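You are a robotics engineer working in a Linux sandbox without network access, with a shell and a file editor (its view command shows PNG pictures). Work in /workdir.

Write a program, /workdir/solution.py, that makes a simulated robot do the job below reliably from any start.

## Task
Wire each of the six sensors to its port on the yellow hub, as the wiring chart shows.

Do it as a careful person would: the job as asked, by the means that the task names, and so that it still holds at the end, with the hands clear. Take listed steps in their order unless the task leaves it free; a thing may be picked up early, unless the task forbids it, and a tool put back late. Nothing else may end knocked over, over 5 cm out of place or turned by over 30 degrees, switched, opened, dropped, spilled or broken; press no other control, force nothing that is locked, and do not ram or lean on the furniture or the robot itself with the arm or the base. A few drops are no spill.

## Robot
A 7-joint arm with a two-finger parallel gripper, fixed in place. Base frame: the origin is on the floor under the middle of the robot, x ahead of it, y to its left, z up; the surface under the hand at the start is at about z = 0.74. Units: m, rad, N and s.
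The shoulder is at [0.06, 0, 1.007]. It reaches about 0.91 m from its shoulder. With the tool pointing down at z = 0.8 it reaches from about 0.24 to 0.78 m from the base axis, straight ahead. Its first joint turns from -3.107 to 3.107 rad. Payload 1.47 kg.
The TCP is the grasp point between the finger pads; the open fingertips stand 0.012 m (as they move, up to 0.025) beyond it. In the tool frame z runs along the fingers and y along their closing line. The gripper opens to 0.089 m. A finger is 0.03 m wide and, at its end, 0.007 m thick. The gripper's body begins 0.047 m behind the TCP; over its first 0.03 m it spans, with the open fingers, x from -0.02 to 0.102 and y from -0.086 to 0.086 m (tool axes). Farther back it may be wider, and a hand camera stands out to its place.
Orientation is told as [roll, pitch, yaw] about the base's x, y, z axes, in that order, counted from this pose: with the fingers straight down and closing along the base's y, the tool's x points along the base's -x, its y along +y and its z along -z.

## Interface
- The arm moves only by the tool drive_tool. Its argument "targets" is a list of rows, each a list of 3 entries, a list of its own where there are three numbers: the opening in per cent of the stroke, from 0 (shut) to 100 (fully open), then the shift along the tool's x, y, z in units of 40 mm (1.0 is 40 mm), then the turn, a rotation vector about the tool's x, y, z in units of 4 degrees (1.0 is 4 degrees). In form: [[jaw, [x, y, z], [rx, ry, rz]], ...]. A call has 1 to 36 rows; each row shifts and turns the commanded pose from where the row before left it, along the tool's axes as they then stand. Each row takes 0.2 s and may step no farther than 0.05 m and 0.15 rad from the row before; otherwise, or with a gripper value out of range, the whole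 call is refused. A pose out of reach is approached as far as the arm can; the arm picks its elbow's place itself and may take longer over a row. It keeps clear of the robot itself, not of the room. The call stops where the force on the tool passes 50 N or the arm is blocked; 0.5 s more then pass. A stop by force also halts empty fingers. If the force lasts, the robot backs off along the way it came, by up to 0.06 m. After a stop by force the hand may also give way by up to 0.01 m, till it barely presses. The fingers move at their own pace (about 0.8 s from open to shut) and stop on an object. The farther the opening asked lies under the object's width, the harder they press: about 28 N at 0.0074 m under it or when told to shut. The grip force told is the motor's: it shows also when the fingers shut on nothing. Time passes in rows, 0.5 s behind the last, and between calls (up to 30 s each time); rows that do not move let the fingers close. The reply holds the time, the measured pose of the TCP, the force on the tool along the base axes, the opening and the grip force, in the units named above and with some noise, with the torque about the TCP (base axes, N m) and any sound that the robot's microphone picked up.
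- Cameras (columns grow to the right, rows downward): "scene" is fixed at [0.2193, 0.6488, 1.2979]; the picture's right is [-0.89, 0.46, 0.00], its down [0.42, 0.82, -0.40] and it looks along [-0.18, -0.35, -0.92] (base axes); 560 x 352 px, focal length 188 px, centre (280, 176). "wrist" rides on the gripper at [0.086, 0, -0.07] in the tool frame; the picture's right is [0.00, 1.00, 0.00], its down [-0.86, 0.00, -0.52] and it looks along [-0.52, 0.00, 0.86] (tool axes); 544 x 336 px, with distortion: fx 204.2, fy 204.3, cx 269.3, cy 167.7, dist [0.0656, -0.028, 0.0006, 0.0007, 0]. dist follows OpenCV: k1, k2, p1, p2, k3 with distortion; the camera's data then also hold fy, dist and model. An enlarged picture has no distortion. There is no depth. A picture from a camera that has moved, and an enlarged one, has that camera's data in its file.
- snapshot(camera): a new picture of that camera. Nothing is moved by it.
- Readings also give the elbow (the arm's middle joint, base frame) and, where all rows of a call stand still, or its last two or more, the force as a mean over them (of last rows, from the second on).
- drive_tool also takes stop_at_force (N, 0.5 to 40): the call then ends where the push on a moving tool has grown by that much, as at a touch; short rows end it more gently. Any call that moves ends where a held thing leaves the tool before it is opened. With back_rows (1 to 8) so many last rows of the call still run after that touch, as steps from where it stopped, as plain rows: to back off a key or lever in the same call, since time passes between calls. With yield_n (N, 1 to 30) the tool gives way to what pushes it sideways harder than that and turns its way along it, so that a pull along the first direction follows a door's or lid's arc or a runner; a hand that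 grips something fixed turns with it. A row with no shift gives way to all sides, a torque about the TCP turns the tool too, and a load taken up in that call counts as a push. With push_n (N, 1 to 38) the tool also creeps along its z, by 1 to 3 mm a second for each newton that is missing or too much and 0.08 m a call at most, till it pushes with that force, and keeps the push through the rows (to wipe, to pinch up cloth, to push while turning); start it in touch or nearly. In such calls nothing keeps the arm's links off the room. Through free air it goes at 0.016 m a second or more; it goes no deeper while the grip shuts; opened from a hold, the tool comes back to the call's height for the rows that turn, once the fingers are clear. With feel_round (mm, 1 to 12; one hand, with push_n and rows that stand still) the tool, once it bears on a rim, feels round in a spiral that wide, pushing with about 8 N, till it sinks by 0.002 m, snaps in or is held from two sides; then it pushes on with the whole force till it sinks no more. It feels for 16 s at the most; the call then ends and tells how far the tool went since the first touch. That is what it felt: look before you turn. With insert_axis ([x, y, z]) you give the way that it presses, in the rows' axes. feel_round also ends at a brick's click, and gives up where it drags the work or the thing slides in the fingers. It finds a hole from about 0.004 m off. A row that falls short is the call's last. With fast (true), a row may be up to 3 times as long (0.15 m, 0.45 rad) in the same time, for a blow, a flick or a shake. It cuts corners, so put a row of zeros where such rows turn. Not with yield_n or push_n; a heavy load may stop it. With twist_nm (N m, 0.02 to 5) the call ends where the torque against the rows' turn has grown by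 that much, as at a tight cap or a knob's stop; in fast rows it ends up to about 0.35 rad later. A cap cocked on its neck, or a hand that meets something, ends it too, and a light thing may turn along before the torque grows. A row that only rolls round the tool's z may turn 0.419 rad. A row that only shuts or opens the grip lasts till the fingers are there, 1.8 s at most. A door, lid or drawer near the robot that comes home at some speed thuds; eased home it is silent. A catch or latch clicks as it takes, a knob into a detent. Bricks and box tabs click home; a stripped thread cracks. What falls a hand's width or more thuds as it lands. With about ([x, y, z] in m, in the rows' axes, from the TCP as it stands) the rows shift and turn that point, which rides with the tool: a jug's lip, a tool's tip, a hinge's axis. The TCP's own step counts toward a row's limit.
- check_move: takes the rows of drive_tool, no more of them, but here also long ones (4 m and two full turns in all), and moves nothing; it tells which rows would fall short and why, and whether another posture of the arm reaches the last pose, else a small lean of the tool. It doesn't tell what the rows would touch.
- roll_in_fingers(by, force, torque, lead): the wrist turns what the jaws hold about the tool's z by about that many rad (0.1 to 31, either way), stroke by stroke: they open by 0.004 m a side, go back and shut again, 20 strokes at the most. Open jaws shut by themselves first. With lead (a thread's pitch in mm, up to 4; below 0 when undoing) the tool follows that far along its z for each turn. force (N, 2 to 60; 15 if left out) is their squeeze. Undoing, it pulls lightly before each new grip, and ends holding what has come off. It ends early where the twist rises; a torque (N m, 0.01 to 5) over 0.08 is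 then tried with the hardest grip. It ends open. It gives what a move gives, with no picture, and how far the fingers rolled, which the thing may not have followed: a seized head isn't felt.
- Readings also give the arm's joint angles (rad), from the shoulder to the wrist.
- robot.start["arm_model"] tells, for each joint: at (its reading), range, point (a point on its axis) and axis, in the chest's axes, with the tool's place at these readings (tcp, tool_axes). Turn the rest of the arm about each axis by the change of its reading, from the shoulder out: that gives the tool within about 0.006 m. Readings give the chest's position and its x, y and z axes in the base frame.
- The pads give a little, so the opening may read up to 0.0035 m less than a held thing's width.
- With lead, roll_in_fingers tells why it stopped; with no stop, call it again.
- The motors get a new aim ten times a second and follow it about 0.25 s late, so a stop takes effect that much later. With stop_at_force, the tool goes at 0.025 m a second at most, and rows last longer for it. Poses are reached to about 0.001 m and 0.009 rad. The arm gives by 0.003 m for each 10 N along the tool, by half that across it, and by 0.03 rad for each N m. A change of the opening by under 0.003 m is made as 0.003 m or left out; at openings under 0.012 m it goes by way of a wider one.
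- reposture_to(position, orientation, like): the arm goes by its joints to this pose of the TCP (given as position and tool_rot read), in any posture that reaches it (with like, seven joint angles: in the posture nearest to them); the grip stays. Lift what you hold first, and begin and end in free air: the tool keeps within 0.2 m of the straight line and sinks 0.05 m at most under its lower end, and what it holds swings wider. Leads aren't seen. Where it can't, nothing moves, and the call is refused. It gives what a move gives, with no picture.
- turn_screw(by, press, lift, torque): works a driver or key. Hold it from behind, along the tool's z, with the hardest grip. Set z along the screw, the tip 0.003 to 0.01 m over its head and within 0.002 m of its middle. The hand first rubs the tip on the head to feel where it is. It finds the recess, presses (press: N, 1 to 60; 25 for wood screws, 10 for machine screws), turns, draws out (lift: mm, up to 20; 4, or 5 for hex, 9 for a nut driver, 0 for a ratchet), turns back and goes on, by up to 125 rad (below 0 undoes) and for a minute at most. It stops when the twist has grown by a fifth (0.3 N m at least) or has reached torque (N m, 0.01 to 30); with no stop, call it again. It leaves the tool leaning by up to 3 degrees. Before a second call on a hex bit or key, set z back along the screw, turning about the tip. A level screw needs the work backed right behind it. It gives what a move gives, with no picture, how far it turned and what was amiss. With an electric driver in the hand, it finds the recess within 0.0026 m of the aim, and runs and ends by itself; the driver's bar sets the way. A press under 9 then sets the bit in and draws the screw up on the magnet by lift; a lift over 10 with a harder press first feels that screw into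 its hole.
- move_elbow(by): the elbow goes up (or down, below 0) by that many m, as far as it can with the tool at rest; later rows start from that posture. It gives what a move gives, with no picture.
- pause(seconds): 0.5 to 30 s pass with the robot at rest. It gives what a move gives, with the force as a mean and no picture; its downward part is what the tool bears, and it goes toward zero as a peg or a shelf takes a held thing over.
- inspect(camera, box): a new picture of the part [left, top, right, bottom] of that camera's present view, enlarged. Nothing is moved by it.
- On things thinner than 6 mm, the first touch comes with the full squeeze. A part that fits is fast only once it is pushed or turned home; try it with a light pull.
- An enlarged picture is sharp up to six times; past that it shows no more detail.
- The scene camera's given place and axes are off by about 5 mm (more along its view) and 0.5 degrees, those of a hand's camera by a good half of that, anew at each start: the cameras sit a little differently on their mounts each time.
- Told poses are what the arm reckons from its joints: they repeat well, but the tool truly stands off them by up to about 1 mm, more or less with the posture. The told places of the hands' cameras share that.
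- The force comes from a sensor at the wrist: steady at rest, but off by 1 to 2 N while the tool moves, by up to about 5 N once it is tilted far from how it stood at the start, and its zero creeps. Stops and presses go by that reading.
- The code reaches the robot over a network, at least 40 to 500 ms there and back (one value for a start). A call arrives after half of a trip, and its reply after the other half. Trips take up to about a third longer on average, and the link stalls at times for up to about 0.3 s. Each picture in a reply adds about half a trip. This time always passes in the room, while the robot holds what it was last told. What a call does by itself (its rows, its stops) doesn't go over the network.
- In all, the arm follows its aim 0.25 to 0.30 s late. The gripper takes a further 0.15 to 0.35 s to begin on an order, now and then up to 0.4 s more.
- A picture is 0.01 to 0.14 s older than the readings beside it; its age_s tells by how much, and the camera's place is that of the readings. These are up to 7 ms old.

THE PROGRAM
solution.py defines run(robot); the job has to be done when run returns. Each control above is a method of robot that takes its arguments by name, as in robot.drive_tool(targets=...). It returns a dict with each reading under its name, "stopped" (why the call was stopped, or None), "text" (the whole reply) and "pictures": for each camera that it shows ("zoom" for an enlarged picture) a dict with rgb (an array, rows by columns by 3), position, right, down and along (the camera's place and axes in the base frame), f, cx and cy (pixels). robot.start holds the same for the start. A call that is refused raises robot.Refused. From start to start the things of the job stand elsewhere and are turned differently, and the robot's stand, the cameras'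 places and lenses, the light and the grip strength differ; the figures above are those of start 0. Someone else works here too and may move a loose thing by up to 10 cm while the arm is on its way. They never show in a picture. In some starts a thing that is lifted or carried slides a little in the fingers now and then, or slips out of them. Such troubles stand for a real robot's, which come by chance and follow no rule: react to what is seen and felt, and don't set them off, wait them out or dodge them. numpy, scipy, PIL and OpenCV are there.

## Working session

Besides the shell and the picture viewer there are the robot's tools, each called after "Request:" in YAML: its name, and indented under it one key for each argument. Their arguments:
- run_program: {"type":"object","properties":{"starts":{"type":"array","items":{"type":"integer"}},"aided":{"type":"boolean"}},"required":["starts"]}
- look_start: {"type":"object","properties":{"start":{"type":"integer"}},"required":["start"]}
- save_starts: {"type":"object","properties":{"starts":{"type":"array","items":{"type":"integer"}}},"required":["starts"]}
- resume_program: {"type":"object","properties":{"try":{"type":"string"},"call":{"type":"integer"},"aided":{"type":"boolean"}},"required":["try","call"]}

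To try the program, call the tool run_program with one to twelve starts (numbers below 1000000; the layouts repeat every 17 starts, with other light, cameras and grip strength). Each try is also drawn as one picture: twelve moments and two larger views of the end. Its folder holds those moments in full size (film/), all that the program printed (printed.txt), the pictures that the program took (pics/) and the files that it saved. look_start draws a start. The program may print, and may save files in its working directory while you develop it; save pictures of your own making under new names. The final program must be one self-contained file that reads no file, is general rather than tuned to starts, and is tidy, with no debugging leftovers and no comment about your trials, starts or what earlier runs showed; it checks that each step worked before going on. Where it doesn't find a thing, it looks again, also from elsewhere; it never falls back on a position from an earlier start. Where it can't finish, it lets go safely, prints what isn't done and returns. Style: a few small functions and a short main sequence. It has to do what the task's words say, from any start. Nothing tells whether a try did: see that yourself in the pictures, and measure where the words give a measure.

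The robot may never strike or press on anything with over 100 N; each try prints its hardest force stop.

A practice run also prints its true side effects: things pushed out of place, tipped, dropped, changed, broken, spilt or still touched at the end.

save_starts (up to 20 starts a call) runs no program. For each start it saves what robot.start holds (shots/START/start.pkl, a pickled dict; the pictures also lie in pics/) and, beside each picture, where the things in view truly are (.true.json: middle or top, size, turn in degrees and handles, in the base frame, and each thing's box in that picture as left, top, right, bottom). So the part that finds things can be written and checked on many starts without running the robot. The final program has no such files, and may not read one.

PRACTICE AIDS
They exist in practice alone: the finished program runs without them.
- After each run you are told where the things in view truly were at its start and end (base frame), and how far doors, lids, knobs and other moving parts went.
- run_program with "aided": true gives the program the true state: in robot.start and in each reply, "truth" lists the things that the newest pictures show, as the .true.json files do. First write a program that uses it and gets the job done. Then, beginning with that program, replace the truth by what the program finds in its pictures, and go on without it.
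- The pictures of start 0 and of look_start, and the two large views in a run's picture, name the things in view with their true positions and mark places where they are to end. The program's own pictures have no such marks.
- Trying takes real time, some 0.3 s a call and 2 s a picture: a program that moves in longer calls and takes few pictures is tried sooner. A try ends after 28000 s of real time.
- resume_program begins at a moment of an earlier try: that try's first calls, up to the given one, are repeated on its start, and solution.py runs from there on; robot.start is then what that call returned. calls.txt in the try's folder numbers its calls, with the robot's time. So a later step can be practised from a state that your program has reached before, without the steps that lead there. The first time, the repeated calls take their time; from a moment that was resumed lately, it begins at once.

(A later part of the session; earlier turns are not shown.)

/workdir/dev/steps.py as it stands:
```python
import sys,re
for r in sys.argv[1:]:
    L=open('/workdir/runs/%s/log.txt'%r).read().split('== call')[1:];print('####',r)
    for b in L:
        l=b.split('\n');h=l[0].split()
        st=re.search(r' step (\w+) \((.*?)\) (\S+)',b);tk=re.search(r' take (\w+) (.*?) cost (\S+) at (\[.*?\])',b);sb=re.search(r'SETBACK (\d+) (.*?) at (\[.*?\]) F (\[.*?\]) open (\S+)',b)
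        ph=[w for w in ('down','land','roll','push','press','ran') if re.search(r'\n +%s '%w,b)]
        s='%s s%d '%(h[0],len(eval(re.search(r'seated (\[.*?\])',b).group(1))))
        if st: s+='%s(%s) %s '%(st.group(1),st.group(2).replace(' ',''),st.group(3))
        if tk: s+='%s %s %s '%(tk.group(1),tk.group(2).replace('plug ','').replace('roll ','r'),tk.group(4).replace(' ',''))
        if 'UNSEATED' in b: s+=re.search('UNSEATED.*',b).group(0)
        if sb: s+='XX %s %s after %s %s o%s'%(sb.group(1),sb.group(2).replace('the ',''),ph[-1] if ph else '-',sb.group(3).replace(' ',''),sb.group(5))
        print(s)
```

Request:
run_program:
  starts: [29,30,31,32,33,34,35,36,37,38]

```text
start 29: the program ran to its end; ended at 2551 s after 1620 calls; force stops 1, the hardest at 50 N; side effects: none; picture: runs/031_start29/film.png
truly, at the start (base frame, m): yellow sensor lead middle [0.71, -0.216, 0.758]; orange sensor plug middle [0.756, -0.094, 0.747], turned -134.0 degrees; orange sensor plug middle [0.582, -0.275, 0.76], turned -51.0 degrees; white sensor lead middle [0.741, -0.164, 0.752]; orange sensor plug middle [0.785, -0.066, 0.747], turned 116.0 degrees; orange sensor plug middle [0.641, -0.254, 0.765], turned -134.0 degrees; black sensor lead middle [0.572, -0.322, 0.773]; orange sensor plug middle [0.61, -0.397, 0.748], turned -42.0 degrees; orange sensor plug middle [0.536, -0.301, 0.749], turned -24.0 degrees; green sensor lead middle [0.431, -0.423, 0.775]; orange sensor plug middle [0.341, -0.5, 0.758], turned 98.0 degrees; orange sensor plug middle [0.501, -0.335, 0.754], turned -161.0 degrees; red sensor lead middle [0.482, -0.502, 0.746]; orange sensor plug middle [0.475, -0.508, 0.747], turned 133.0 degrees; orange sensor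 plug middle [0.437, -0.548, 0.746], turned 144.0 degrees; purple sensor lead middle [0.417, -0.484, 0.766]
truly, at the end (base frame, m): yellow sensor lead middle [0.4, -0.31, 0.789]; orange sensor plug middle [0.34, -0.428, 0.798], turned 23.0 degrees; orange sensor plug middle [0.505, -0.264, 0.798], turned 22.0 degrees; white sensor lead middle [0.552, -0.129, 0.783]; orange sensor plug middle [0.683, -0.086, 0.798], turned 72.0 degrees; orange sensor plug middle [0.531, -0.237, 0.798], turned 22.0 degrees; black sensor lead middle [0.537, -0.158, 0.789]; orange sensor plug middle [0.481, -0.289, 0.798], turned 6.0 degrees; orange sensor plug middle [0.641, -0.129, 0.798], turned 74.0 degrees; green sensor lead middle [0.568, -0.114, 0.804]; orange sensor plug middle [0.6, -0.168, 0.798], turned 40.0 degrees; orange sensor plug middle [0.559, -0.211, 0.798], turned 8.0 degrees; red sensor lead middle [0.337, -0.378, 0.795]; orange sensor plug middle [0.449, -0.321, 0.798], turned 84.0 degrees; orange sensor plug middle [0.298, -0.471, 0.798], turned 20.0 degrees; purple sensor lead middle [0.317, -0.368, 0.793]
All six sensors are wired.
seated 12 steps 24 t 2551 real 3241

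start 30: the program ran to its end; ended at 5001 s after 3144 calls; force stops 0; side effects: none; picture: runs/031_start30/film.png
truly, at the start (base frame, m): yellow sensor lead middle [0.551, -0.224, 0.794]; orange sensor plug middle [0.557, -0.288, 0.75], turned 142.0 degrees; orange sensor plug middle [0.598, -0.247, 0.75], turned 22.0 degrees; white sensor lead middle [0.672, -0.385, 0.756]; orange sensor plug middle [0.731, -0.305, 0.747], turned 58.0 degrees; orange sensor plug middle [0.748, -0.376, 0.747], turned -157.0 degrees; black sensor lead middle [0.473, -0.409, 0.766]; orange sensor plug middle [0.465, -0.427, 0.765], turned -135.0 degrees; orange sensor plug middle [0.524, -0.321, 0.748], turned -41.0 degrees; green sensor lead middle [0.199, -0.574, 0.783]; orange sensor plug middle [0.34, -0.5, 0.749], turned -30.0 degrees; orange sensor plug middle [0.124, -0.647, 0.764], turned 114.0 degrees; red sensor lead middle [0.358, -0.719, 0.754]; orange sensor plug middle [0.36, -0.644, 0.747], turned 128.0 degrees; orange sensor plug middle [0.294, -0.696, 0.749], turned -167.0 degrees; purple sensor lead middle [0.217, -0.668, 0.777]
truly, at the end (base frame, m): yellow sensor lead middle [0.196, -0.483, 0.802]; orange sensor plug middle [0.24, -0.528, 0.798], turned 36.0 degrees; orange sensor plug middle [0.282, -0.492, 0.798], turned 112.0 degrees; white sensor lead middle [0.412, -0.252, 0.789]; orange sensor plug middle [0.418, -0.352, 0.798], turned 8.0 degrees; orange sensor plug middle [0.458, -0.31, 0.798], turned 46.0 degrees; black sensor lead middle [0.452, -0.265, 0.807]; orange sensor plug middle [0.391, -0.378, 0.798], turned 8.0 degrees; orange sensor plug middle [0.542, -0.228, 0.798], turned 74.0 degrees; green sensor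 lead middle [0.284, -0.445, 0.795]; orange sensor plug middle [0.2, -0.57, 0.798], turned 15.0 degrees; orange sensor plug middle [0.361, -0.407, 0.798], turned 55.0 degrees; red sensor lead middle [0.374, -0.301, 0.79]; orange sensor plug middle [0.339, -0.43, 0.798], turned 9.0 degrees; orange sensor plug middle [0.499, -0.27, 0.798], turned 67.0 degrees; purple sensor lead middle [0.183, -0.515, 0.784]
All six sensors are wired.
seated 12 steps 51 t 5001 real 5341

start 31: the program ran to its end; ended at 5703 s after 2981 calls; force stops 1, the hardest at 50 N; side effects: none; picture: runs/031_start31/film.png
truly, at the start (base frame, m): yellow sensor lead middle [0.67, 0.188, 0.792]; orange sensor plug middle [0.698, 0.129, 0.749], turned 3.0 degrees; orange sensor plug middle [0.68, 0.276, 0.747], turned -101.0 degrees; white sensor lead middle [0.704, 0.221, 0.775]; orange sensor plug middle [0.779, 0.283, 0.746], turned 113.0 degrees; orange sensor plug middle [0.69, 0.069, 0.748], turned 145.0 degrees; black sensor lead middle [0.784, -0.063, 0.75]; orange sensor plug middle [0.731, 0.027, 0.765], turned -89.0 degrees; orange sensor plug middle [0.776, -0.153, 0.746], turned -167.0 degrees; green sensor lead middle [0.762, -0.055, 0.763]; orange sensor plug middle [0.698, 0.002, 0.753], turned 115.0 degrees; orange sensor plug middle [0.731, -0.127, 0.765], turned -90.0 degrees; red sensor lead middle [0.762, -0.14, 0.763]; orange sensor plug middle [0.703, -0.102, 0.753], turned 179.0 degrees; orange sensor plug middle [0.706, -0.18, 0.753], turned 0.0 degrees; purple sensor lead middle [0.674, -0.439, 0.756]
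truly, at the end (base frame, m): yellow sensor lead middle [0.647, 0.134, 0.799]; orange sensor plug middle [0.644, 0.107, 0.798], turned 72.0 degrees; orange sensor plug middle [0.645, 0.047, 0.798], turned 45.0 degrees; white sensor lead middle [0.599, 0.083, 0.799]; orange sensor plug middle [0.643, 0.006, 0.798], turned 80.0 degrees; orange sensor plug middle [0.644, 0.222, 0.798], turned 111.0 degrees; black sensor lead middle [0.602, -0.219, 0.786]; orange sensor plug middle [0.643, -0.106, 0.798], turned 94.0 degrees; orange sensor plug middle [0.643, -0.327, 0.798], turned 107.0 degrees; green sensor lead middle [0.585, -0.136, 0.782]; orange sensor plug middle [0.648, -0.259, 0.798], turned 20.0 degrees; orange sensor plug middle [0.644, -0.033, 0.798], turned 100.0 degrees; red sensor lead middle [0.568, -0.169, 0.807]; orange sensor plug middle [0.643, -0.143, 0.798], turned 88.0 degrees; orange sensor plug middle [0.643, -0.206, 0.798], turned 93.0 degrees; purple sensor lead middle [0.618, 0.067, 0.797]
All six sensors are wired.
seated 12 steps 41 t 5703 real 6212

start 32: the program ran to its end; ended at 6677 s after 4160 calls; force stops 0; side effects: none; picture: runs/031_start32/film.png
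truly, at the start (base frame, m): yellow sensor lead middle [0.64, -0.38, 0.764]; orange sensor plug middle [0.675, -0.392, 0.746], turned -118.0 degrees; orange sensor plug middle [0.667, -0.283, 0.746], turned -57.0 degrees; white sensor lead middle [0.575, -0.402, 0.757]; orange sensor plug middle [0.606, -0.316, 0.748], turned 145.0 degrees; orange sensor plug middle [0.468, -0.383, 0.752], turned -122.0 degrees; black sensor lead middle [0.421, -0.369, 0.806]; orange sensor plug middle [0.399, -0.436, 0.748], turned 107.0 degrees; orange sensor plug middle [0.439, -0.405, 0.749], turned -48.0 degrees; green sensor lead middle [0.323, -0.585, 0.777]; orange sensor plug middle [0.341, -0.5, 0.749], turned -41.0 degrees; orange sensor plug middle [0.283, -0.705, 0.746], turned 111.0 degrees; red sensor lead middle [0.241, -0.707, 0.768]; orange sensor plug middle [0.285, -0.566, 0.753], turned -153.0 degrees; orange sensor plug middle [0.135, -0.778, 0.747], turned 162.0 degrees; purple sensor lead middle [0.136, -0.698, 0.776]
truly, at the end (base frame, m): yellow sensor lead middle [0.137, -0.537, 0.79]; orange sensor plug middle [0.122, -0.648, 0.798], turned 19.0 degrees; orange sensor plug middle [0.272, -0.499, 0.799], turned 94.0 degrees; white sensor lead middle [0.577, -0.401, 0.758]; orange sensor plug middle [0.604, -0.315, 0.748], turned 144.0 degrees; orange sensor plug middle [0.474, -0.377, 0.753], turned -127.0 degrees; black sensor lead middle [0.497, -0.381, 0.773]; orange sensor plug middle [0.421, -0.423, 0.752], turned -75.0 degrees; orange sensor plug middle [0.435, -0.406, 0.749], turned -18.0 degrees; green sensor lead middle [0.417, -0.288, 0.796]; orange sensor plug middle [0.506, -0.265, 0.798], turned 89.0 degrees; orange sensor plug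 middle [0.357, -0.414, 0.799], turned 3.0 degrees; red sensor lead middle [0.193, -0.49, 0.79]; orange sensor plug middle [0.164, -0.605, 0.798], turned 19.0 degrees; orange sensor plug middle [0.324, -0.445, 0.799], turned 80.0 degrees; purple sensor lead middle [0.343, -0.345, 0.803]
seated 8 steps 57 t 6676 real 5790

start 33: the program ran to its end; ended at 4276 s after 2846 calls; force stops 0; side effects: none; picture: runs/031_start33/film.png
truly, at the start (base frame, m): yellow sensor lead middle [0.669, 0.335, 0.756]; orange sensor plug middle [0.593, 0.274, 0.749], turned 15.0 degrees; orange sensor plug middle [0.702, 0.427, 0.746], turned -19.0 degrees; white sensor lead middle [0.611, 0.216, 0.766]; orange sensor plug middle [0.618, 0.123, 0.765], turned 95.0 degrees; orange sensor plug middle [0.631, 0.223, 0.765], turned -91.0 degrees; black sensor lead middle [0.616, 0.275, 0.761]; orange sensor plug middle [0.596, 0.157, 0.749], turned 9.0 degrees; orange sensor plug middle [0.594, 0.407, 0.747], turned -179.0 degrees; green sensor lead middle [0.749, 0.072, 0.747]; orange sensor plug middle [0.69, 0.041, 0.747], turned 107.0 degrees; orange sensor plug middle [0.709, -0.005, 0.747], turned 178.0 degrees; red sensor lead middle [0.624, -0.159, 0.767]; orange sensor plug middle [0.597, -0.192, 0.749], turned 6.0 degrees; orange sensor plug middle [0.599, -0.099, 0.758], turned 161.0 degrees; purple sensor lead middle [0.621, -0.158, 0.755]
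truly, at the end (base frame, m): yellow sensor lead middle [0.483, -0.069, 0.774]; orange sensor plug middle [0.544, -0.172, 0.798], turned 63.0 degrees; orange sensor plug middle [0.545, 0.04, 0.798], turned 127.0 degrees; white sensor lead middle [0.479, 0.266, 0.779]; orange sensor plug middle [0.543, 0.157, 0.798], turned 77.0 degrees; orange sensor plug middle [0.544, 0.372, 0.798], turned 114.0 degrees; black sensor lead middle [0.488, 0.013, 0.778]; orange sensor plug middle [0.544, -0.113, 0.798], turned 65.0 degrees; orange sensor plug middle [0.544, 0.115, 0.798], turned 118.0 degrees; green sensor lead middle [0.496, 0.18, 0.783]; orange sensor plug middle [0.544, 0.312, 0.798], turned 115.0 degrees; orange sensor plug middle [0.543, 0.082, 0.798], turned 86.0 degrees; red sensor lead middle [0.478, -0.07, 0.793]; orange sensor plug middle [0.545, 0.003, 0.798], turned 132.0 degrees; orange sensor plug middle [0.543, -0.054, 0.798], turned 86.0 degrees; purple sensor lead middle [0.477, 0.26, 0.792]
All six sensors are wired.
seated 12 steps 41 t 4276 real 5011

start 34: the program ran to its end; ended at 4370 s after 3323 calls; force stops 0; side effects: none; picture: runs/031_start34/film.png
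truly, at the start (base frame, m): yellow sensor lead middle [0.244, 0.673, 0.77]; orange sensor plug middle [0.276, 0.726, 0.747], turned -86.0 degrees; orange sensor plug middle [0.171, 0.666, 0.746], turned 141.0 degrees; white sensor lead middle [0.253, 0.706, 0.791]; orange sensor plug middle [0.31, 0.605, 0.748], turned -123.0 degrees; orange sensor plug middle [0.238, 0.763, 0.746], turned 168.0 degrees; black sensor lead middle [0.539, 0.422, 0.761]; orange sensor plug middle [0.483, 0.426, 0.75], turned -132.0 degrees; orange sensor plug middle [0.547, 0.37, 0.749], turned 44.0 degrees; green sensor lead middle [0.684, 0.464, 0.751]; orange sensor plug middle [0.583, 0.481, 0.754], turned -119.0 degrees; orange sensor plug middle [0.618, 0.463, 0.747], turned 12.0 degrees; red sensor lead middle [0.65, 0.33, 0.759]; orange sensor plug middle [0.569, 0.395, 0.765], turned -45.0 degrees; orange sensor plug middle [0.655, 0.188, 0.749], turned -44.0 degrees; purple sensor lead middle [0.685, 0.365, 0.756]
truly, at the end (base frame, m): yellow sensor lead middle [0.5, 0.262, 0.806]; orange sensor plug middle [0.46, 0.38, 0.798], turned 145.0 degrees; orange sensor plug middle [0.613, 0.228, 0.798], turned 110.0 degrees; white sensor lead middle [0.547, 0.277, 0.798]; orange sensor plug middle [0.491, 0.352, 0.798], turned -167.0 degrees; orange sensor plug middle [0.56, 0.356, 0.763], turned -5.0 degrees; black sensor lead middle [0.262, 0.509, 0.796]; orange sensor plug middle [0.353, 0.488, 0.799], turned 106.0 degrees; orange sensor plug middle [0.31, 0.529, 0.798], turned 136.0 degrees; green sensor lead middle [0.303, 0.45, 0.794]; orange sensor plug middle [0.43, 0.411, 0.799], turned 90.0 degrees; orange sensor plug middle [0.27, 0.57, 0.798], turned 162.0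 degrees; red sensor lead middle [0.44, 0.335, 0.79]; orange sensor plug middle [0.405, 0.436, 0.798], turned 101.0 degrees; orange sensor plug middle [0.571, 0.27, 0.798], turned 109.0 degrees; purple sensor lead middle [0.264, 0.49, 0.786]
seated 11 steps 57 t 4370 real 4844

start 35: the program ran to its end; ended at 5023 s after 3328 calls; force stops 0; side effects: none; picture: runs/031_start35/film.png
truly, at the start (base frame, m): yellow sensor lead middle [0.692, -0.153, 0.777]; orange sensor plug middle [0.687, -0.224, 0.75], turned 130.0 degrees; orange sensor plug middle [0.779, -0.175, 0.746], turned 111.0 degrees; white sensor lead middle [0.722, -0.215, 0.777]; orange sensor plug middle [0.717, -0.173, 0.748], turned -25.0 degrees; orange sensor plug middle [0.792, -0.256, 0.746], turned 111.0 degrees; black sensor lead middle [0.667, -0.345, 0.771]; orange sensor plug middle [0.573, -0.392, 0.765], turned -137.0 degrees; orange sensor plug middle [0.742, -0.231, 0.746], turned -145.0 degrees; green sensor lead middle [0.567, -0.383, 0.78]; orange sensor plug middle [0.507, -0.396, 0.749], turned -26.0 degrees; orange sensor plug middle [0.597, -0.329, 0.749], turned 169.0 degrees; red sensor lead middle [0.357, -0.672, 0.754]; orange sensor plug middle [0.359, -0.74, 0.746], turned 46.0 degrees; orange sensor plug middle [0.335, -0.704, 0.749], turned -50.0 degrees; purple sensor lead middle [0.284, -0.68, 0.753]
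truly, at the end (base frame, m): yellow sensor lead middle [0.232, -0.469, 0.796]; orange sensor plug middle [0.145, -0.537, 0.751], turned 50.0 degrees; orange sensor plug middle [0.387, -0.453, 0.799], turned 76.0 degrees; white sensor lead middle [0.534, -0.223, 0.79]; orange sensor plug middle [0.648, -0.192, 0.798], turned 70.0 degrees; orange sensor plug middle [0.498, -0.344, 0.799], turned 5.0 degrees; black sensor lead middle [0.319, -0.477, 0.811]; orange sensor plug middle [0.415, -0.424, 0.798], turned 53.0 degrees; orange sensor plug middle [0.263, -0.577, 0.798], turned 18.0 degrees; green sensor lead middle [0.532, -0.277, 0.823]; orange sensor plug middle [0.523, -0.317, 0.799], turned 21.0 degrees; orange sensor plug middle [0.564, -0.276, 0.798], turned 52.0 degrees; red sensor lead middle [0.355, -0.415, 0.788]; orange sensor plug middle [0.466, -0.374, 0.798], turned 74.0 degrees; orange sensor plug middle [0.305, -0.535, 0.798], turned 21.0 degrees; purple sensor lead middle [0.502, -0.282, 0.807]
seated 11 steps 57 t 5022 real 6074

start 36: the program ran to its end; ended at 4841 s after 2681 calls; force stops 0; side effects: none; picture: runs/031_start36/film.png
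truly, at the start (base frame, m): yellow sensor lead middle [0.6, 0.337, 0.758]; orange sensor plug middle [0.594, 0.221, 0.757], turned 153.0 degrees; orange sensor plug middle [0.604, 0.468, 0.748], turned -52.0 degrees; white sensor lead middle [0.739, 0.227, 0.755]; orange sensor plug middle [0.684, 0.248, 0.749], turned 35.0 degrees; orange sensor plug middle [0.7, 0.179, 0.753], turned -180.0 degrees; black sensor lead middle [0.717, 0.148, 0.753]; orange sensor plug middle [0.632, 0.176, 0.765], turned -93.0 degrees; orange sensor plug middle [0.632, 0.123, 0.765], turned -90.0 degrees; green sensor lead middle [0.605, 0.095, 0.773]; orange sensor plug middle [0.596, 0.03, 0.749], turned -175.0 degrees; orange sensor plug middle [0.59, 0.154, 0.749], turned 153.0 degrees; red sensor lead middle [0.583, -0.051, 0.77]; orange sensor plug middle [0.598, -0.125, 0.749], turned -11.0 degrees; orange sensor plug middle [0.591, -0.071, 0.749], turned 22.0 degrees; purple sensor lead middle [0.634, -0.242, 0.788]
truly, at the end (base frame, m): yellow sensor lead middle [0.48, 0.273, 0.792]; orange sensor plug middle [0.545, 0.159, 0.798], turned 54.0 degrees; orange sensor plug middle [0.544, 0.372, 0.798], turned 119.0 degrees; white sensor lead middle [0.479, 0.194, 0.782]; orange sensor plug middle [0.544, 0.085, 0.798], turned 62.0 degrees; orange sensor plug middle [0.544, 0.312, 0.798], turned 116.0 degrees; black sensor lead middle [0.49, 0.016, 0.792]; orange sensor plug middle [0.544, 0.116, 0.798], turned 108.0 degrees; orange sensor plug middle [0.544, -0.112, 0.798], turned 64.0 degrees; green sensor lead middle [0.503, -0.022, 0.797]; orange sensor plug middle [0.544, 0.004, 0.798], turned 120.0 degrees; orange sensor plug middle [0.543, -0.056, 0.798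], turned 100.0 degrees; red sensor lead middle [0.482, 0.218, 0.793]; orange sensor plug middle [0.543, 0.254, 0.798], turned 94.0 degrees; orange sensor plug middle [0.543, 0.193, 0.798], turned 86.0 degrees; purple sensor lead middle [0.495, -0.067, 0.802]
All six sensors are wired.
seated 12 steps 39 t 4841 real 5489

start 37: the program ran to its end; ended at 3642 s after 2206 calls; force stops 0; side effects: none; picture: runs/031_start37/film.png
truly, at the start (base frame, m): yellow sensor lead middle [0.324, 0.601, 0.762]; orange sensor plug middle [0.35, 0.691, 0.747], turned 92.0 degrees; orange sensor plug middle [0.215, 0.637, 0.747], turned 91.0 degrees; white sensor lead middle [0.43, 0.569, 0.759]; orange sensor plug middle [0.376, 0.53, 0.749], turned 61.0 degrees; orange sensor plug middle [0.466, 0.498, 0.765], turned -45.0 degrees; black sensor lead middle [0.436, 0.439, 0.814]; orange sensor plug middle [0.415, 0.495, 0.748], turned 64.0 degrees; orange sensor plug middle [0.47, 0.447, 0.749], turned 43.0 degrees; green sensor lead middle [0.697, 0.461, 0.755]; orange sensor plug middle [0.65, 0.431, 0.747], turned 11.0 degrees; orange sensor plug middle [0.674, 0.38, 0.752], turned 59.0 degrees; red sensor lead middle [0.778, 0.346, 0.744]; orange sensor plug middle [0.729, 0.341, 0.747], turned -148.0 degrees; orange sensor plug middle [0.751, 0.296, 0.746], turned -169.0 degrees; purple sensor lead middle [0.689, 0.321, 0.759]
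truly, at the end (base frame, m): yellow sensor lead middle [0.524, 0.235, 0.786]; orange sensor plug middle [0.641, 0.199, 0.798], turned 109.0 degrees; orange sensor plug middle [0.477, 0.361, 0.798], turned 142.0 degrees; white sensor lead middle [0.561, 0.183, 0.793]; orange sensor plug middle [0.6, 0.24, 0.798], turned 131.0 degrees; orange sensor plug middle [0.558, 0.281, 0.798], turned 166.0 degrees; black sensor lead middle [0.367, 0.462, 0.831]; orange sensor plug middle [0.423, 0.419, 0.798], turned 90.0 degrees; green sensor lead middle [0.574, 0.191, 0.799]; orange sensor plug middle [0.683, 0.157, 0.798], turned 108.0 degrees; orange sensor plug middle [0.53, 0.309, 0.798], turned 144.0 degrees; red sensor lead middle [0.351, 0.436, 0.797]; orange sensor plug middle [0.45, 0.389, 0.798], turned 127.0 degrees; orange sensor plug middle [0.298, 0.542, 0.798], turned 162.0 degrees; purple sensor lead middle [0.372, 0.394, 0.804]; orange sensor plug middle [0.503, 0.338, 0.798], turned 110.0 degrees
All six sensors are wired.
seated 12 steps 33 t 3642 real 4212

start 38: the program ran to its end; ended at 4128 s after 2716 calls; force stops 0; side effects: none; picture: runs/031_start38/film.png
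truly, at the start (base frame, m): yellow sensor lead middle [0.399, 0.7, 0.76]; orange sensor plug middle [0.341, 0.626, 0.764], turned 53.0 degrees; orange sensor plug middle [0.391, 0.759, 0.746], turned 15.0 degrees; white sensor lead middle [0.409, 0.653, 0.759]; orange sensor plug middle [0.383, 0.588, 0.761], turned -127.0 degrees; orange sensor plug middle [0.333, 0.74, 0.748], turned 59.0 degrees; black sensor lead middle [0.572, 0.56, 0.75]; orange sensor plug middle [0.576, 0.546, 0.747], turned -146.0 degrees; orange sensor plug middle [0.629, 0.515, 0.749], turned -28.0 degrees; green sensor lead middle [0.534, 0.485, 0.768]; orange sensor plug middle [0.526, 0.461, 0.75], turned 45.0 degrees; orange sensor plug middle [0.48, 0.5, 0.76], turned 150.0 degrees; red sensor lead middle [0.717, 0.296, 0.76]; orange sensor plug middle [0.64, 0.395, 0.765], turned -46.0 degrees; purple sensor lead middle [0.731, 0.363, 0.762]; orange sensor plug middle [0.671, 0.311, 0.748], turned 41.0 degrees
truly, at the end (base frame, m): yellow sensor lead middle [0.336, 0.497, 0.794]; orange sensor plug middle [0.381, 0.529, 0.798], turned 142.0 degrees; orange sensor plug middle [0.423, 0.489, 0.798], turned 92.0 degrees; white sensor lead middle [0.601, 0.274, 0.805]; orange sensor plug middle [0.683, 0.228, 0.798], turned 110.0 degrees; green sensor lead middle [0.334, 0.524, 0.808]; orange sensor plug middle [0.297, 0.613, 0.798], turned 145.0 degrees; orange sensor plug middle [0.449, 0.461, 0.798], turned 102.0 degrees; red sensor lead middle [0.515, 0.317, 0.777]; orange sensor plug middle [0.641, 0.27, 0.798], turned 110.0 degrees; purple sensor lead middle [0.384, 0.451, 0.8]; orange sensor plug middle [0.34, 0.57, 0.798], turned 154.0 degrees; label middle [0.047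, 0.782, 0.815], turned -45.0 degrees; label feeder middle [0.078, 0.814, 0.777], turned -45.0 degrees; leaflet middle [0.306, 1.063, 0.873], turned -45.0 degrees
All six sensors are wired.
seated 12 steps 41 t 4128 real 5156
```

```bash
cd /workdir; python3 dev/steps.py 031_start32 031_start34 031_start35 | cut -c1-170; grep -l EXC runs/031_*/log.txt; grep -h -B3 -A3 "force on\|Force\|force" runs/031_start29/log.txt | grep -B3 -A3 "5[0-9]\.[0-9]\]" | head -30
```

```text
#### 031_start32
40 s0 plug_in(3,7) 1.5 yellow w8 r1.61 [141,382,24] XX 51 fingers did not close on thing after - [142,332,217] o0.0
117 s0 plug_in(3,7) 1.5 red w8 r1.62 [99,-333,29] XX 134 plug is not well in hand after push [-32,-13,114] o7.1
204 s0 plug_in(2,10) 3.1 red w8 r1.49 [97,-336,29] 
262 s1 straighten(10,2) 2.7 red w14 r-1.66 [-143,-89,29] 
307 s1 plug_in(10,2) 0.8 red w8 r-1.48 [-137,-247,32] 
391 s2 plug_in(4,11) 3.1 yellow w8 r1.60 [141,382,25] 
445 s3 straighten(11,4) 1.5 yellow w14 r-1.67 [-127,-69,27] 
484 s3 plug_in(11,4) 0.6 yellow w8 r-1.58 [-46,-353,28] 
568 s4 plug_in(3,7) 3.6 purple w8 r1.50 [11,63,82] 
624 s5 bring_over(7,3) 3.0 purple cord 54 [-85,25,32] 
666 s5 straighten(7,3) 1.5 purple w14 r1.56 [-199,128,25] 
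709 s5 plug_in(7,3) 0.5 purple w8 r1.63 [-178,221,29] 
795 s6 lay_out() 3.7 green cord 12 [45,21,52] 
861 s6 plug_in(1,6) 2.3 green w8 r0.20 [131,47,50] 
907 s7 straighten(6,1) 2.2 green w8 r1.48 [-180,234,39] XX 913 fingers did not close on thing after - [-179,234,39] o0.0
971 s7 straighten(6,1) 3.7 green w8 r1.91 [-167,241,40] 
1010 s7 straighten(6,1) 2.4 green w14 r2.40 [-153,142,39] 
1054 s7 plug_in(6,1) 0.4 green w8 r1.61 [-155,329,25] 
1153 s8 lay_out() 6.0 black cord 22 [-20,146,103] XX 1165 fingers did not close on thing after - [-16,99,190] o0.0
1235 s8 lay_out() 6.7 black cord 30 [14,145,168] XX 1240 cord is not where it was after - [11,195,224] o16.0
1308 s8 plug_in(0,8) 7.2 white w8 r1.49 [111,322,29] XX 1319 fingers did not close on thing after - [99,243,140] o0.0
1387 s8 plug_in(0,8) 8.7 white w8 r1.70 [113,324,30] XX 1398 fingers did not close on thing after - [65,219,171] o0.0
1465 s8 lay_out() 6.1 black cord 14 [13,140,83] 
1545 s8 plug_in(0,8) 4.8 black w8 r1.24 [45,79,45] XX 1557 fingers did not close on thing after - [45,80,106] o0.0
1619 s8 plug_in(0,8) 3.9 black w8 r1.24 [46,78,45] XX 1630 fingers did not close on thing after - [55,95,121] o0.0
1690 s8 lay_plug() 7.1 black w14 r1.61 [77,98,49] XX 1702 fingers did not close on thing after - [90,133,115] o0.0
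1774 s8 lay_plug() 7.0 white w8 r1.51 [111,323,29] XX 1786 fingers did not close on thing after - [93,220,150] o0.0
1854 s8 plug_in(0,8) 8.1 black w8 r1.23 [45,78,45] XX 1866 fingers did not close on thing after - [46,89,112] o0.0
1936 s8 lay_out() 7.6 white cord 12 [103,174,49] XX 1947 fingers did not close on thing after - [98,231,145] o0.0
2016 s8 lay_plug() 5.4 black w14 r1.59 [77,98,49] XX 2029 fingers did not close on thing after - [68,139,108] o0.0
2089 s8 lay_out() 9.0 black cord 56 [25,114,76] 
2168 s8 lay_out() 8.7 black cord 50 [72,167,71] XX 2180 fingers did not close on thing after - [86,174,132] o0.0
2248 s8 lay_out() 8.9 black cord 48 [60,199,64] XX 2259 fingers did not close on thing after - [124,28,179] o0.0
2329 s8 lay_out() 9.5 black cord 20 [97,185,67] XX 2340 fingers did not close on thing after - [111,94,147] o0.0
2408 s8 plug_in(0,8) 9.7 white w8 r1.51 [111,323,28] XX 2419 fingers did not close on thing after - [83,219,159] o0.0
2488 s8 lay_out() 9.8 black cord 42 [65,228,56] XX 2501 fingers did not close on thing after - [75,254,113] o0.0
2572 s8 lay_out() 9.9 white cord 12 [150,286,30] XX 2583 fingers did not close on thing after - [120,314,170] o0.0
2654 s8 lay_out() 10.2 white cord 58 [139,308,34] XX 2666 fingers did not close on thing after - [92,109,161] o0.0
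2734 s8 lay_plug() 10.2 white w8 r1.60 [111,321,29] XX 2746 fingers did not close on thing after - [78,290,143] o0.0
2814 s8 lay_out() 10.3 black cord 26 [108,203,54] XX 2825 fingers did not close on thing after - [130,23,178] o0.0
2893 s8 lay_out() 10.4 white cord 48 [128,175,44] XX 2904 fingers did not close on thing after - [77,39,160] o0.0
2971 s8 lay_out() 10.8 white cord 42 [157,175,44] XX 2983 fingers did not close on thing after - [134,189,119] o0.0
3053 s8 lay_out() 10.5 black cord 6 [63,141,48] XX 3057 cord is not where it was after - [-85,-171,199] o16.0
3126 s8 lay_out() 11.0 white cord 18 [165,259,28] XX 3138 fingers did not close on thing after - [149,198,119] o0.0
3209 s8 plug_in(0,8) 10.9 white w8 r1.55 [111,323,29] XX 3214 plug is not where it was after - [160,317,153] o22.0
3285 s8 lay_plug() 11.5 white w8 r1.47 [111,323,29] XX 3297 fingers did not close on thing after - [91,274,88] o0.0
3367 s8 lay_out() 10.7 black cord 10 [48,181,57] XX 3378 fingers did not close on thing after - [33,-75,166] o0.0
3448 s8 lay_out() 11.8 white cord 36 [185,185,36] XX 3460 fingers did not close on thing after - [74,113,111] o0.0
3530 s8 lay_out() 12.0 white cord 34 [194,208,27] XX 3542 fingers did not close on thing after - [82,63,110] o0.0
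3612 s8 plug_in(0,8) 12.2 white w8 r1.43 [111,323,29] XX 3623 fingers did not close on thing after - [83,219,159] o0.0
3691 s8 lay_out() 12.7 white cord 52 [152,281,31] XX 3696 cord is not where it was after - [61,161,176] o15.5
3766 s8 lay_plug() 12.7 white w8 r1.55 [111,323,28] XX 3778 fingers did not close on thing after - [120,337,129] o0.0
3849 s8 lay_out() 12.2 white cord 24 [183,237,25] XX 3854 cord is not where it was after - [59,70,181] o16.0
3923 s8 plug_in(0,8) 13.4 white w8 r1.54 [111,323,28] XX 3927 plug is not where it was after - [81,222,169] o22.0
3995 s8 lay_plug() 14.0 white w8 r1.59 [111,323,29] XX 4007 fingers did not close on thing after - [81,235,148] o0.0
4078 s8 plug_in(0,8) 14.7 white w8 r1.53 [111,323,29] XX 4090 fingers did not close on thing after - [147,324,138] o0.0
4160 s8 
#### 031_start34
39 s0 plug_in(3,7) 1.4 green w8 r-0.73 [151,-93,41] 
91 s1 straighten(7,3) 1.5 green w14 r1.73 [-126,208,24] 
135 s1 plug_in(7,3) 0.4 green w8 r1.51 [-161,238,28] 
215 s2 plug_in(2,10) 2.2 red w8 r-0.03 [99,-121,56] 
266 s3 plug_in(10,2) 0.4 red w8 r-1.40 [-134,-164,28] 
347 s4 plug_in(1,6) 0.4 purple w14 r-0.00 [78,-279,52] 
401 s5 plug_in(6,1) 0.3 purple w8 r-1.61 [-218,249,25] 
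482 s6 lay_plug() 3.2 yellow w8 r1.61 [-23,362,25] 
551 s6 lay_out() 4.3 black cord 12 [59,-104,49] 
614 s6 lay_plug() 3.8 black w8 r1.59 [119,44,31] 
683 s6 lay_plug() 4.0 black w8 r-1.42 [116,-13,30] 
749 s6 lay_plug() 4.3 black w8 r-1.53 [138,-50,28] 
818 s6 lay_out() 4.5 yellow cord 8 [226,-38,67] 
883 s6 plug_in(4,11) 1.7 yellow w8 r1.42 [179,38,29] 
937 s7 plug_in(11,4) 2.3 yellow w8 r1.54 [-110,-205,25] 
1017 s8 lay_out() 8.1 black cord 10 [119,41,48] 
1082 s8 plug_in(0,8) 6.9 black w8 r-1.66 [182,-171,30] 
1136 s9 straighten(8,0) 3.3 black w8 r1.44 [-111,175,26] 
1176 s9 plug_in(8,0) 0.6 black w8 r1.69 [-150,340,24] XX 1191 plug did not turn after roll [29,122,107] o3.1
1250 s9 plug_in(8,0) 0.6 black w8 r1.58 [-121,322,27] 
1333 s10 lay_out() 8.1 white cord 44 [78,374,85] 
1396 s10 plug_in(5,9) 5.6 white w8 r-1.44 [180,169,38] 
1454 s11 bring_over(9,5) 3.2 white cord 52 [-45,-279,86] XX 1460 fingers did not close on thing after - [-43,-280,87] o1.2
1516 s11 bring_over(9,5) 4.9 white cord 28 [-16,-195,144] XX 1522 fingers did not close on thing after - [-15,-198,140] o0.0
1574 s11 None() inf XX 1574 nothing is seen that can be taken after - [132,-370,190] o88.8
1632 s11 None() inf XX 1632 nothing is seen that can be taken after - [152,370,182] o88.8
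1688 s11 None() inf XX 1688 nothing is seen that can be taken after - [132,-369,188] o88.8
1743 s11 bring_over(9,5) 5.8 white cord 34 [-16,-206,157] XX 1749 fingers did not close on thing after - [-18,-207,157] o0.0
1801 s11 None() inf XX 1801 nothing is seen that can be taken after - [131,-370,188] o88.8
1856 s11 None() inf XX 1856 nothing is seen that can be taken after - [-214,-360,200] o88.8
1910 s11 bring_over(9,5) 4.2 white cord 46 [-48,-256,98] XX 1914 cord is not where it was after - [-48,-257,157] o15.6
1966 s11 bring_over(9,5) 5.3 white cord 52 [-45,-279,85] 
1999 s11 straighten(9,5) 1.5 white w14 r1.69 [-187,-214,23] 
2038 s11 plug_in(9,5) 0.5 white w8 r1.76 [-146,-325,26] XX 2055 plug did not turn after roll [34,-158,106] o0.0
2114 s11 None() inf XX 2114 nothing is seen that can be taken after - [-217,-360,202] o88.8
2169 s11 bring_over(9,5) 5.0 white cord 44 [18,-167,129] XX 2173 cord is not where it was after - [21,-186,186] o16.1
2227 s11 bring_over(9,5) 5.7 white cord 30 [14,-141,167] XX 2231 cord is not where it was after - [14,-141,227] o15.6
2283 s11 None() inf XX 2283 nothing is seen that can be taken after - [-217,-360,202] o88.8
2338 s11 None() inf XX 2338 nothing is seen that can be taken after - [153,369,182] o88.8
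2394 s11 None() inf XX 2394 nothing is seen that can be taken after - [132,-370,190] o88.8
2447 s11 None() inf XX 2447 nothing is seen that can be taken after - [152,370,183] o88.8
2503 s11 None() inf XX 2503 nothing is seen that can be taken after - [132,-370,190] o88.8
2558 s11 None() inf XX 2558 nothing is seen that can be taken after - [-216,-362,201] o88.8
2610 s11 None() inf XX 2610 nothing is seen that can be taken after - [153,370,182] o88.8
2666 s11 None() inf XX 2666 nothing is seen that can be taken after - [131,-370,189] o88.8
2722 s11 None() inf XX 2722 nothing is seen that can be taken after - [152,371,182] o88.8
2778 s11 None() inf XX 2778 nothing is seen that can be taken after - [130,-370,190] o88.8
2831 s11 None() inf XX 2831 nothing is seen that can be taken after - [153,369,182] o88.8
2884 s11 None() inf XX 2884 nothing is seen that can be taken after - [130,-370,190] o88.8
2937 s11 None() inf XX 2937 nothing is seen that can be taken after - [151,372,181] o88.8
2992 s11 None() inf XX 2992 nothing is seen that can be taken after - [132,-370,190] o88.8
3048 s11 None() inf XX 3048 nothing is seen that can be taken after - [-215,-361,199] o88.8
3103 s11 None() inf XX 3103 nothing is seen that can be taken after - [152,370,183] o88.8
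3157 s11 None() inf XX 3157 nothing is seen that can be taken after - [132,-369,190] o88.8
3213 s11 None() inf XX 3213 nothing is seen that can be taken after - [-215,-360,198] o88.8
3265 s11 None() inf XX 3265 nothing is seen that can be taken after - [152,372,183] o88.8
3323 s11 
#### 031_start35
42 s0 plug_in(3,7) 1.1 purple w8 r1.71 [127,-369,27] 
96 s1 bring_over(7,3) 2.7 purple cord 50 [-42,125,75] 
136 s1 straighten(7,3) 1.5 purple w14 r1.56 [-202,106,26] 
177 s1 bring_over(7,3) 5.0 purple cord 50 [-132,188,50] 
218 s1 plug_in(7,3) 1.9 purple w8 r1.52 [-206,174,30] XX 230 thing slipped out after roll [55,185,80] o3.2
290 s1 plug_in(7,3) 2.2 purple w8 r1.69 [-211,161,28] XX 297 fingers did not close on thing after - [-208,161,34] o0.0
355 s1 straighten(7,3) 2.4 purple w8 r1.62 [-219,156,27] 
396 s1 plug_in(7,3) 0.9 purple w8 r1.48 [-169,224,25] XX 405 thing slipped out after down [-24,186,149] o0.0
458 s1 straighten(7,3) 2.0 purple w14 r1.52 [-130,230,25] 
500 s1 plug_in(7,3) 1.1 purple w8 r1.52 [-144,244,29] 
580 s2 plug_in(2,10) -1.4 red w8 r-1.49 [-220,239,33] 
638 s3 bring_over(10,2) 2.7 red cord 58 [-46,-8,73] 
676 s3 plug_in(10,2) 0.5 red w8 r-1.49 [-214,-168,32] 
768 s4 plug_in(1,6) 2.2 yellow w8 r1.67 [52,373,26] XX 785 plug did not turn after roll [27,39,105] o0.0
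840 s4 plug_in(1,6) 1.4 yellow w8 r1.76 [63,32,52] XX 850 thing slipped out after land [-132,223,236] o0.0
907 s4 lay_plug() 1.0 yellow w8 r1.53 [-156,350,41] XX 913 fingers did not close on thing after - [-155,349,39] o0.0
968 s4 lay_out() 1.1 yellow cord 12 [-110,218,69] 
1033 s4 lay_out() 4.6 white cord 14 [75,331,54] 
1094 s4 plug_in(1,6) 3.8 white w8 r1.60 [153,-141,25] 
1147 s5 bring_over(6,1) 4.8 white cord 46 [-94,84,72] XX 1153 fingers did not close on thing after - [-93,84,71] o0.7
1207 s5 bring_over(6,1) 3.4 white cord 40 [-96,115,69] 
1242 s5 straighten(6,1) 1.5 white w14 r-1.02 [-164,127,27] 
1285 s5 plug_in(6,1) 0.8 white w8 r1.37 [-162,294,37] XX 1300 plug is not well in hand after push [23,260,138] o7.9
1362 s5 straighten(6,1) 1.8 white w14 r1.02 [-168,309,25] 
1399 s5 plug_in(6,1) 0.8 white w8 r1.64 [-142,318,28] XX 1411 plug is not well in hand after down [46,266,150] o8.3
1467 s5 plug_in(6,1) 1.9 white w8 r1.45 [-149,320,34] 
1545 s6 plug_in(4,11) 3.8 black w8 r0.17 [104,79,55] 
1592 s7 plug_in(11,4) 0.4 black w8 r1.66 [-133,-249,26] 
1673 s8 lay_plug() 7.5 yellow w8 r1.75 [-88,6,33] XX 1678 fingers met something after - [-87,6,38] o22.0
1731 s8 lay_out() 8.9 yellow cord 12 [-97,63,72] 
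1796 s8 lay_out() 7.6 green cord 12 [75,86,63] 
1856 s8 lay_plug() 7.1 green w8 r1.63 [146,143,29] 
1922 s8 lay_plug() 7.5 green w8 r1.54 [135,173,27] 
1989 s8 lay_out() 8.0 green cord 52 [95,35,63] 
2050 s8 lay_plug() 7.3 green w14 r1.62 [127,150,24] 
2120 s8 lay_out() 8.2 green cord 52 [103,133,48] 
2181 s8 lay_plug() 7.7 green w14 r-1.81 [169,282,32] 
2250 s8 plug_in(0,8) 10.4 green w8 r-1.93 [125,155,31] XX 2260 there is no free wall to turn plug at after down [125,152,49] o7.9
2320 s8 lay_out() 10.7 green cord 52 [159,108,40] 
2380 s8 lay_plug() 7.9 yellow w8 r-1.54 [123,63,36] XX 2385 fingers met something after - [123,62,43] o21.6
2442 s8 lay_plug() 8.3 green w14 r-2.17 [128,242,42] XX 2454 cord caught after land [143,80,49] o14.0
2514 s8 lay_out() 8.7 green cord 12 [202,-84,33] 
2582 s8 lay_out() 9.1 green cord 16 [140,-122,78] 
2649 s8 plug_in(0,8) 5.7 green w8 r0.89 [177,-18,29] 
2705 s9 bring_over(8,0) 5.1 green cord 38 [-54,179,115] 
2740 s9 straighten(8,0) 3.3 green w8 r1.42 [-149,244,27] XX 2745 fingers met something after - [-151,245,39] o15.1
2803 s9 straighten(8,0) 2.3 green w14 r2.39 [-146,194,35] 
2836 s9 plug_in(8,0) 0.6 green w8 r1.52 [-169,300,26] 
2924 s10 lay_out() 8.1 yellow cord 12 [87,42,58] 
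2987 s10 plug_in(5,9) 6.8 yellow w8 r1.75 [156,-1,39] 
3044 s11 bring_over(9,5) 3.3 yellow cord 38 [-69,-182,148] XX 3048 cord is not where it was after - [-69,-184,208] o16.6
3102 s11 bring_over(9,5) 3.7 yellow cord 34 [-68,-215,108] 
3137 s11 bring_over(9,5) 3.3 yellow cord 46 [-112,-228,32] 
3172 s11 straighten(9,5) 4.6 yellow w8 r1.39 [-128,-247,27] 
3206 s11 straighten(9,5) 3.0 yellow w8 r1.31 [-92,-335,39] XX 3212 fingers did not close on thing after - [-92,-335,41] o0.0
3268 s11 straighten(9,5) 3.6 yellow w8 r1.55 [-100,-341,38] XX 3274 fingers did not close on thing after - [-98,-341,39] o0.0
3328 s11 
```

```bash
cd /workdir; sed -n '/== call 1054/,/== call 1387/p' runs/031_start32/log.txt | cut -c1-200 | head -70; sed -n '1,25p' runs/031_start32/log.txt | cut -c1-200; ls runs/031_start32 | head; sed -n '1150,1170p' runs/031_start32/calls.txt | cut -c1-220
```

```text
== call 1054 t=2014 real 2209 seated [1, 2, 3, 4, 7, 10, 11] views 14 plugs 12 g2:0.75 p2:0.72 r2:0.68 w2:0.61 y2:0.55 b2:0.56
 step plug_in (6, 1) 0.4
 take green plug w8 roll 1.61 cost 0.4 at [-155, 329, 25] z [-0.  0. -1.]
  colours [-0.8 -0.8 -1.   1.2 -0.8 -0.8]
  down 1064 F [ 0.1 -1.5 -0.4] open 8.0 depth [6.9 4.2]
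  held 1067 found 0.78 tip moved [-0.3  0.5 -0.4] roll 1.61 pitch 0.20 x 23.8 depth [6.4 4. ] open 8.0
 roll 1067 wall [20, 289] roll 1.61
 push 1073 socket 6 heading 0.75
  held 1075 found 0.79 tip moved [-4.6  0.   2.8] roll -0.00 pitch 0.05 x 24.8 depth [5.3 4.7] open 8.0
  held 1077 found 0.81 tip moved [-0.4  0.2 -0.3] roll -0.01 pitch 0.04 x 24.7 depth [5.7 5.2] open 8.0
   call 1082  ['heard: snap'] [-5.6 -2.9 14.8] open 0.0080
  press True -0.0:0 4.4:2 5.9:8(-2,-1|-0.2,-0.2) 8.5:14(-4,-4|0.5,-0.9) 12.9:15 12.7:2
== call 1153 t=2201 real 2424 seated [1, 2, 3, 4, 6, 7, 10, 11] views 32 plugs 12 w2:0.75 y2:0.72 r2:0.73 p2:0.73 g2:0.69 b2:0.28
 step lay_out () 6.0
 take black cord 22 cost 3.3 at [-20, 146, 103] z [ 0.   -0.3  -0.96]
 SETBACK 1165 the fingers did not close on the thing at [-16, 99, 190] F [-0.1 -1.5  0.3] open 0.0
== call 1235 t=2336 real 2526 seated [1, 2, 3, 4, 6, 7, 10, 11] views 32 plugs 12 r2:0.76 w2:0.76 y2:0.74 p2:0.67 g2:0.67 b2:0.46
 step lay_out () 6.7
 take black cord 30 cost 4.6 at [14, 145, 168] z [ 0.  0. -1.]
 SETBACK 1240 the cord is not where it was at [11, 195, 224] F [ 0.3 -1.2 -0.3] open 16.0
== call 1308 t=2442 real 2614 seated [1, 2, 3, 4, 6, 7, 10, 11] views 32 plugs 12 w2:0.79 r2:0.76 y2:0.72 p2:0.72 g2:0.67 b2:0.56
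 step plug_in (0, 8) 7.2
 take white plug w8 roll 1.49 cost 0.4 at [111, 322, 29] z [ 0.18 -0.12 -0.98]
  colours [-0.9  1.4 -1.1 -0.9 -1.1 -0.9]
 SETBACK 1319 the fingers did not close on the thing at [99, 243, 140] F [ 0.5 -1.1  0.1] open 0.0
== call 1387 t=2548 real 2708 seated [1, 2, 3, 4, 6, 7, 10, 11] views 32 plugs 12 p2:0.81 g2:0.83 w2:0.76 r2:0.73 y2:0.68 b2:0.66
wiring [(6, 1), (7, 3), (8, 0), (9, 5), (10, 2), (11, 4)] True
== call 40 t=59 real 65 seated [] views 22 plugs 12 r2:0.79 g2:0.80 y2:0.79 w2:0.72 b2:0.57 p2:0.51
 step plug_in (3, 7) 1.5
 take yellow plug w8 roll 1.61 cost 0.5 at [141, 382, 24] z [ 0.04 -0.01 -1.  ]
  colours [ 1.4 -0.9  0.3 -0.9 -0.8 -0.9]
 SETBACK 51 the fingers did not close on the thing at [142, 332, 217] F [-0.1 -0.4  0. ] open 0.0
== call 117 t=164 real 144 seated [] views 32 plugs 12 r2:0.81 y2:0.83 g2:0.77 w2:0.72 b2:0.61 p2:0.58
 step plug_in (3, 7) 1.5
 take red plug w8 roll 1.62 cost 0.4 at [99, -333, 29] z [ 0.24 -0.03 -0.97]
  colours [-0.7 -0.7 -0.5 -0.7  0.8 -0.6]
  down 124 F [-0.3 -0.1  0.3] open 7.6 depth [3.4 1.9]
 land 126 [-180, 200, 0] -> [43, -62, 150]
  held 128 found 0.48 tip moved [-2.9  0.3  8.8] roll 1.38 pitch -0.36 x 24.3 depth [0.3 4.6] open 7.1
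 roll 128 wall [20, -40] roll 1.38
 push 132 socket 3 heading -0.15
  held 134 found 0.38 tip moved [ 7.1 -0.8 -1.9] roll 0.03 pitch -0.17 x 24.8 depth [1.9 3.9] open 7.1
 SETBACK 134 the plug is not well in the hand at [-32, -13, 114] F [-0.4  0.2  0.1] open 7.1
== call 204 t=365 real 360 seated [] views 32 plugs 12 r2:0.82 y2:0.83 g2:0.78 p2:0.79 w2:0.73 b2:0.57
 step plug_in (2, 10) 3.1
 take red plug w8 roll 1.49 cost 0.4 at [97, -336, 29] z [ 0.24 -0.04 -0.97]
  colours [-0.7 -0.7 -0.7 -0.7  1.1 -0.7]
  down 214 F [-1.  -0.6 -0.9] open 8.0 depth [7.4 5.5]
 land 216 [-180, -280, 0] -> [-75, 40, 150]
  held 218 found 0.82 tip moved [-0.3 -0.4  0.1] roll 1.41 pitch 0.18 x 22.9 depth [7.5 5.3] open 8.0
 roll 218 wall [-50, 20] roll 1.41
calls.txt
d0040_chart.jpg
d0051_last.jpg
d0052_fail.jpg
d0053_fail.jpg
d0124_take.jpg
d0126_hang.jpg
d0128_held.jpg
d0134_held.jpg
d0134_last.jpg
1150 2199.5 s drive_tool
1151 2200.8 s move_elbow
1152 2201.2 s inspect
1153 2201.7 s inspect
1154 2219.3 s drive_tool
1155 2221.6 s drive_tool
1156 2222.0 s inspect
1157 2223.3 s drive_tool
1158 2223.6 s inspect
1159 2225.0 s drive_tool
1160 2226.0 s drive_tool
1161 2227.1 s drive_tool
1162 2228.1 s drive_tool
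1163 2229.2 s drive_tool
1164 2230.2 s drive_tool
1165 2231.7 s drive_tool
1166 2232.1 s inspect
1167 2232.6 s inspect
1168 2240.9 s drive_tool
1169 2243.5 s drive_tool
1170 2245.8 s move_elbow
```

```bash
cd /workdir; for s in 29 31; do grep -n -B4 -A3 -E "^   call [0-9]+ [^[]" runs/031_start$s/log.txt | grep -v "push on\|touch" | grep -B4 -A3 -E "call [0-9]+ (the force|force|block|The|the)" | cut -c1-170| head -40; done; cat runs/031_*/log.txt | grep -E "^   call" | sed -E 's/^   call [0-9]+ //; s/\[.*//; s/[0-9.]+/N/g' | sort | uniq -c
```

```text
    122  
     52 stopped in row N: the force on the tool 
     65 stopped in row N: the force on the tool  
      1 stopped in row N: the held thing left t 
      9 stopped in row N: the held thing left th 
```

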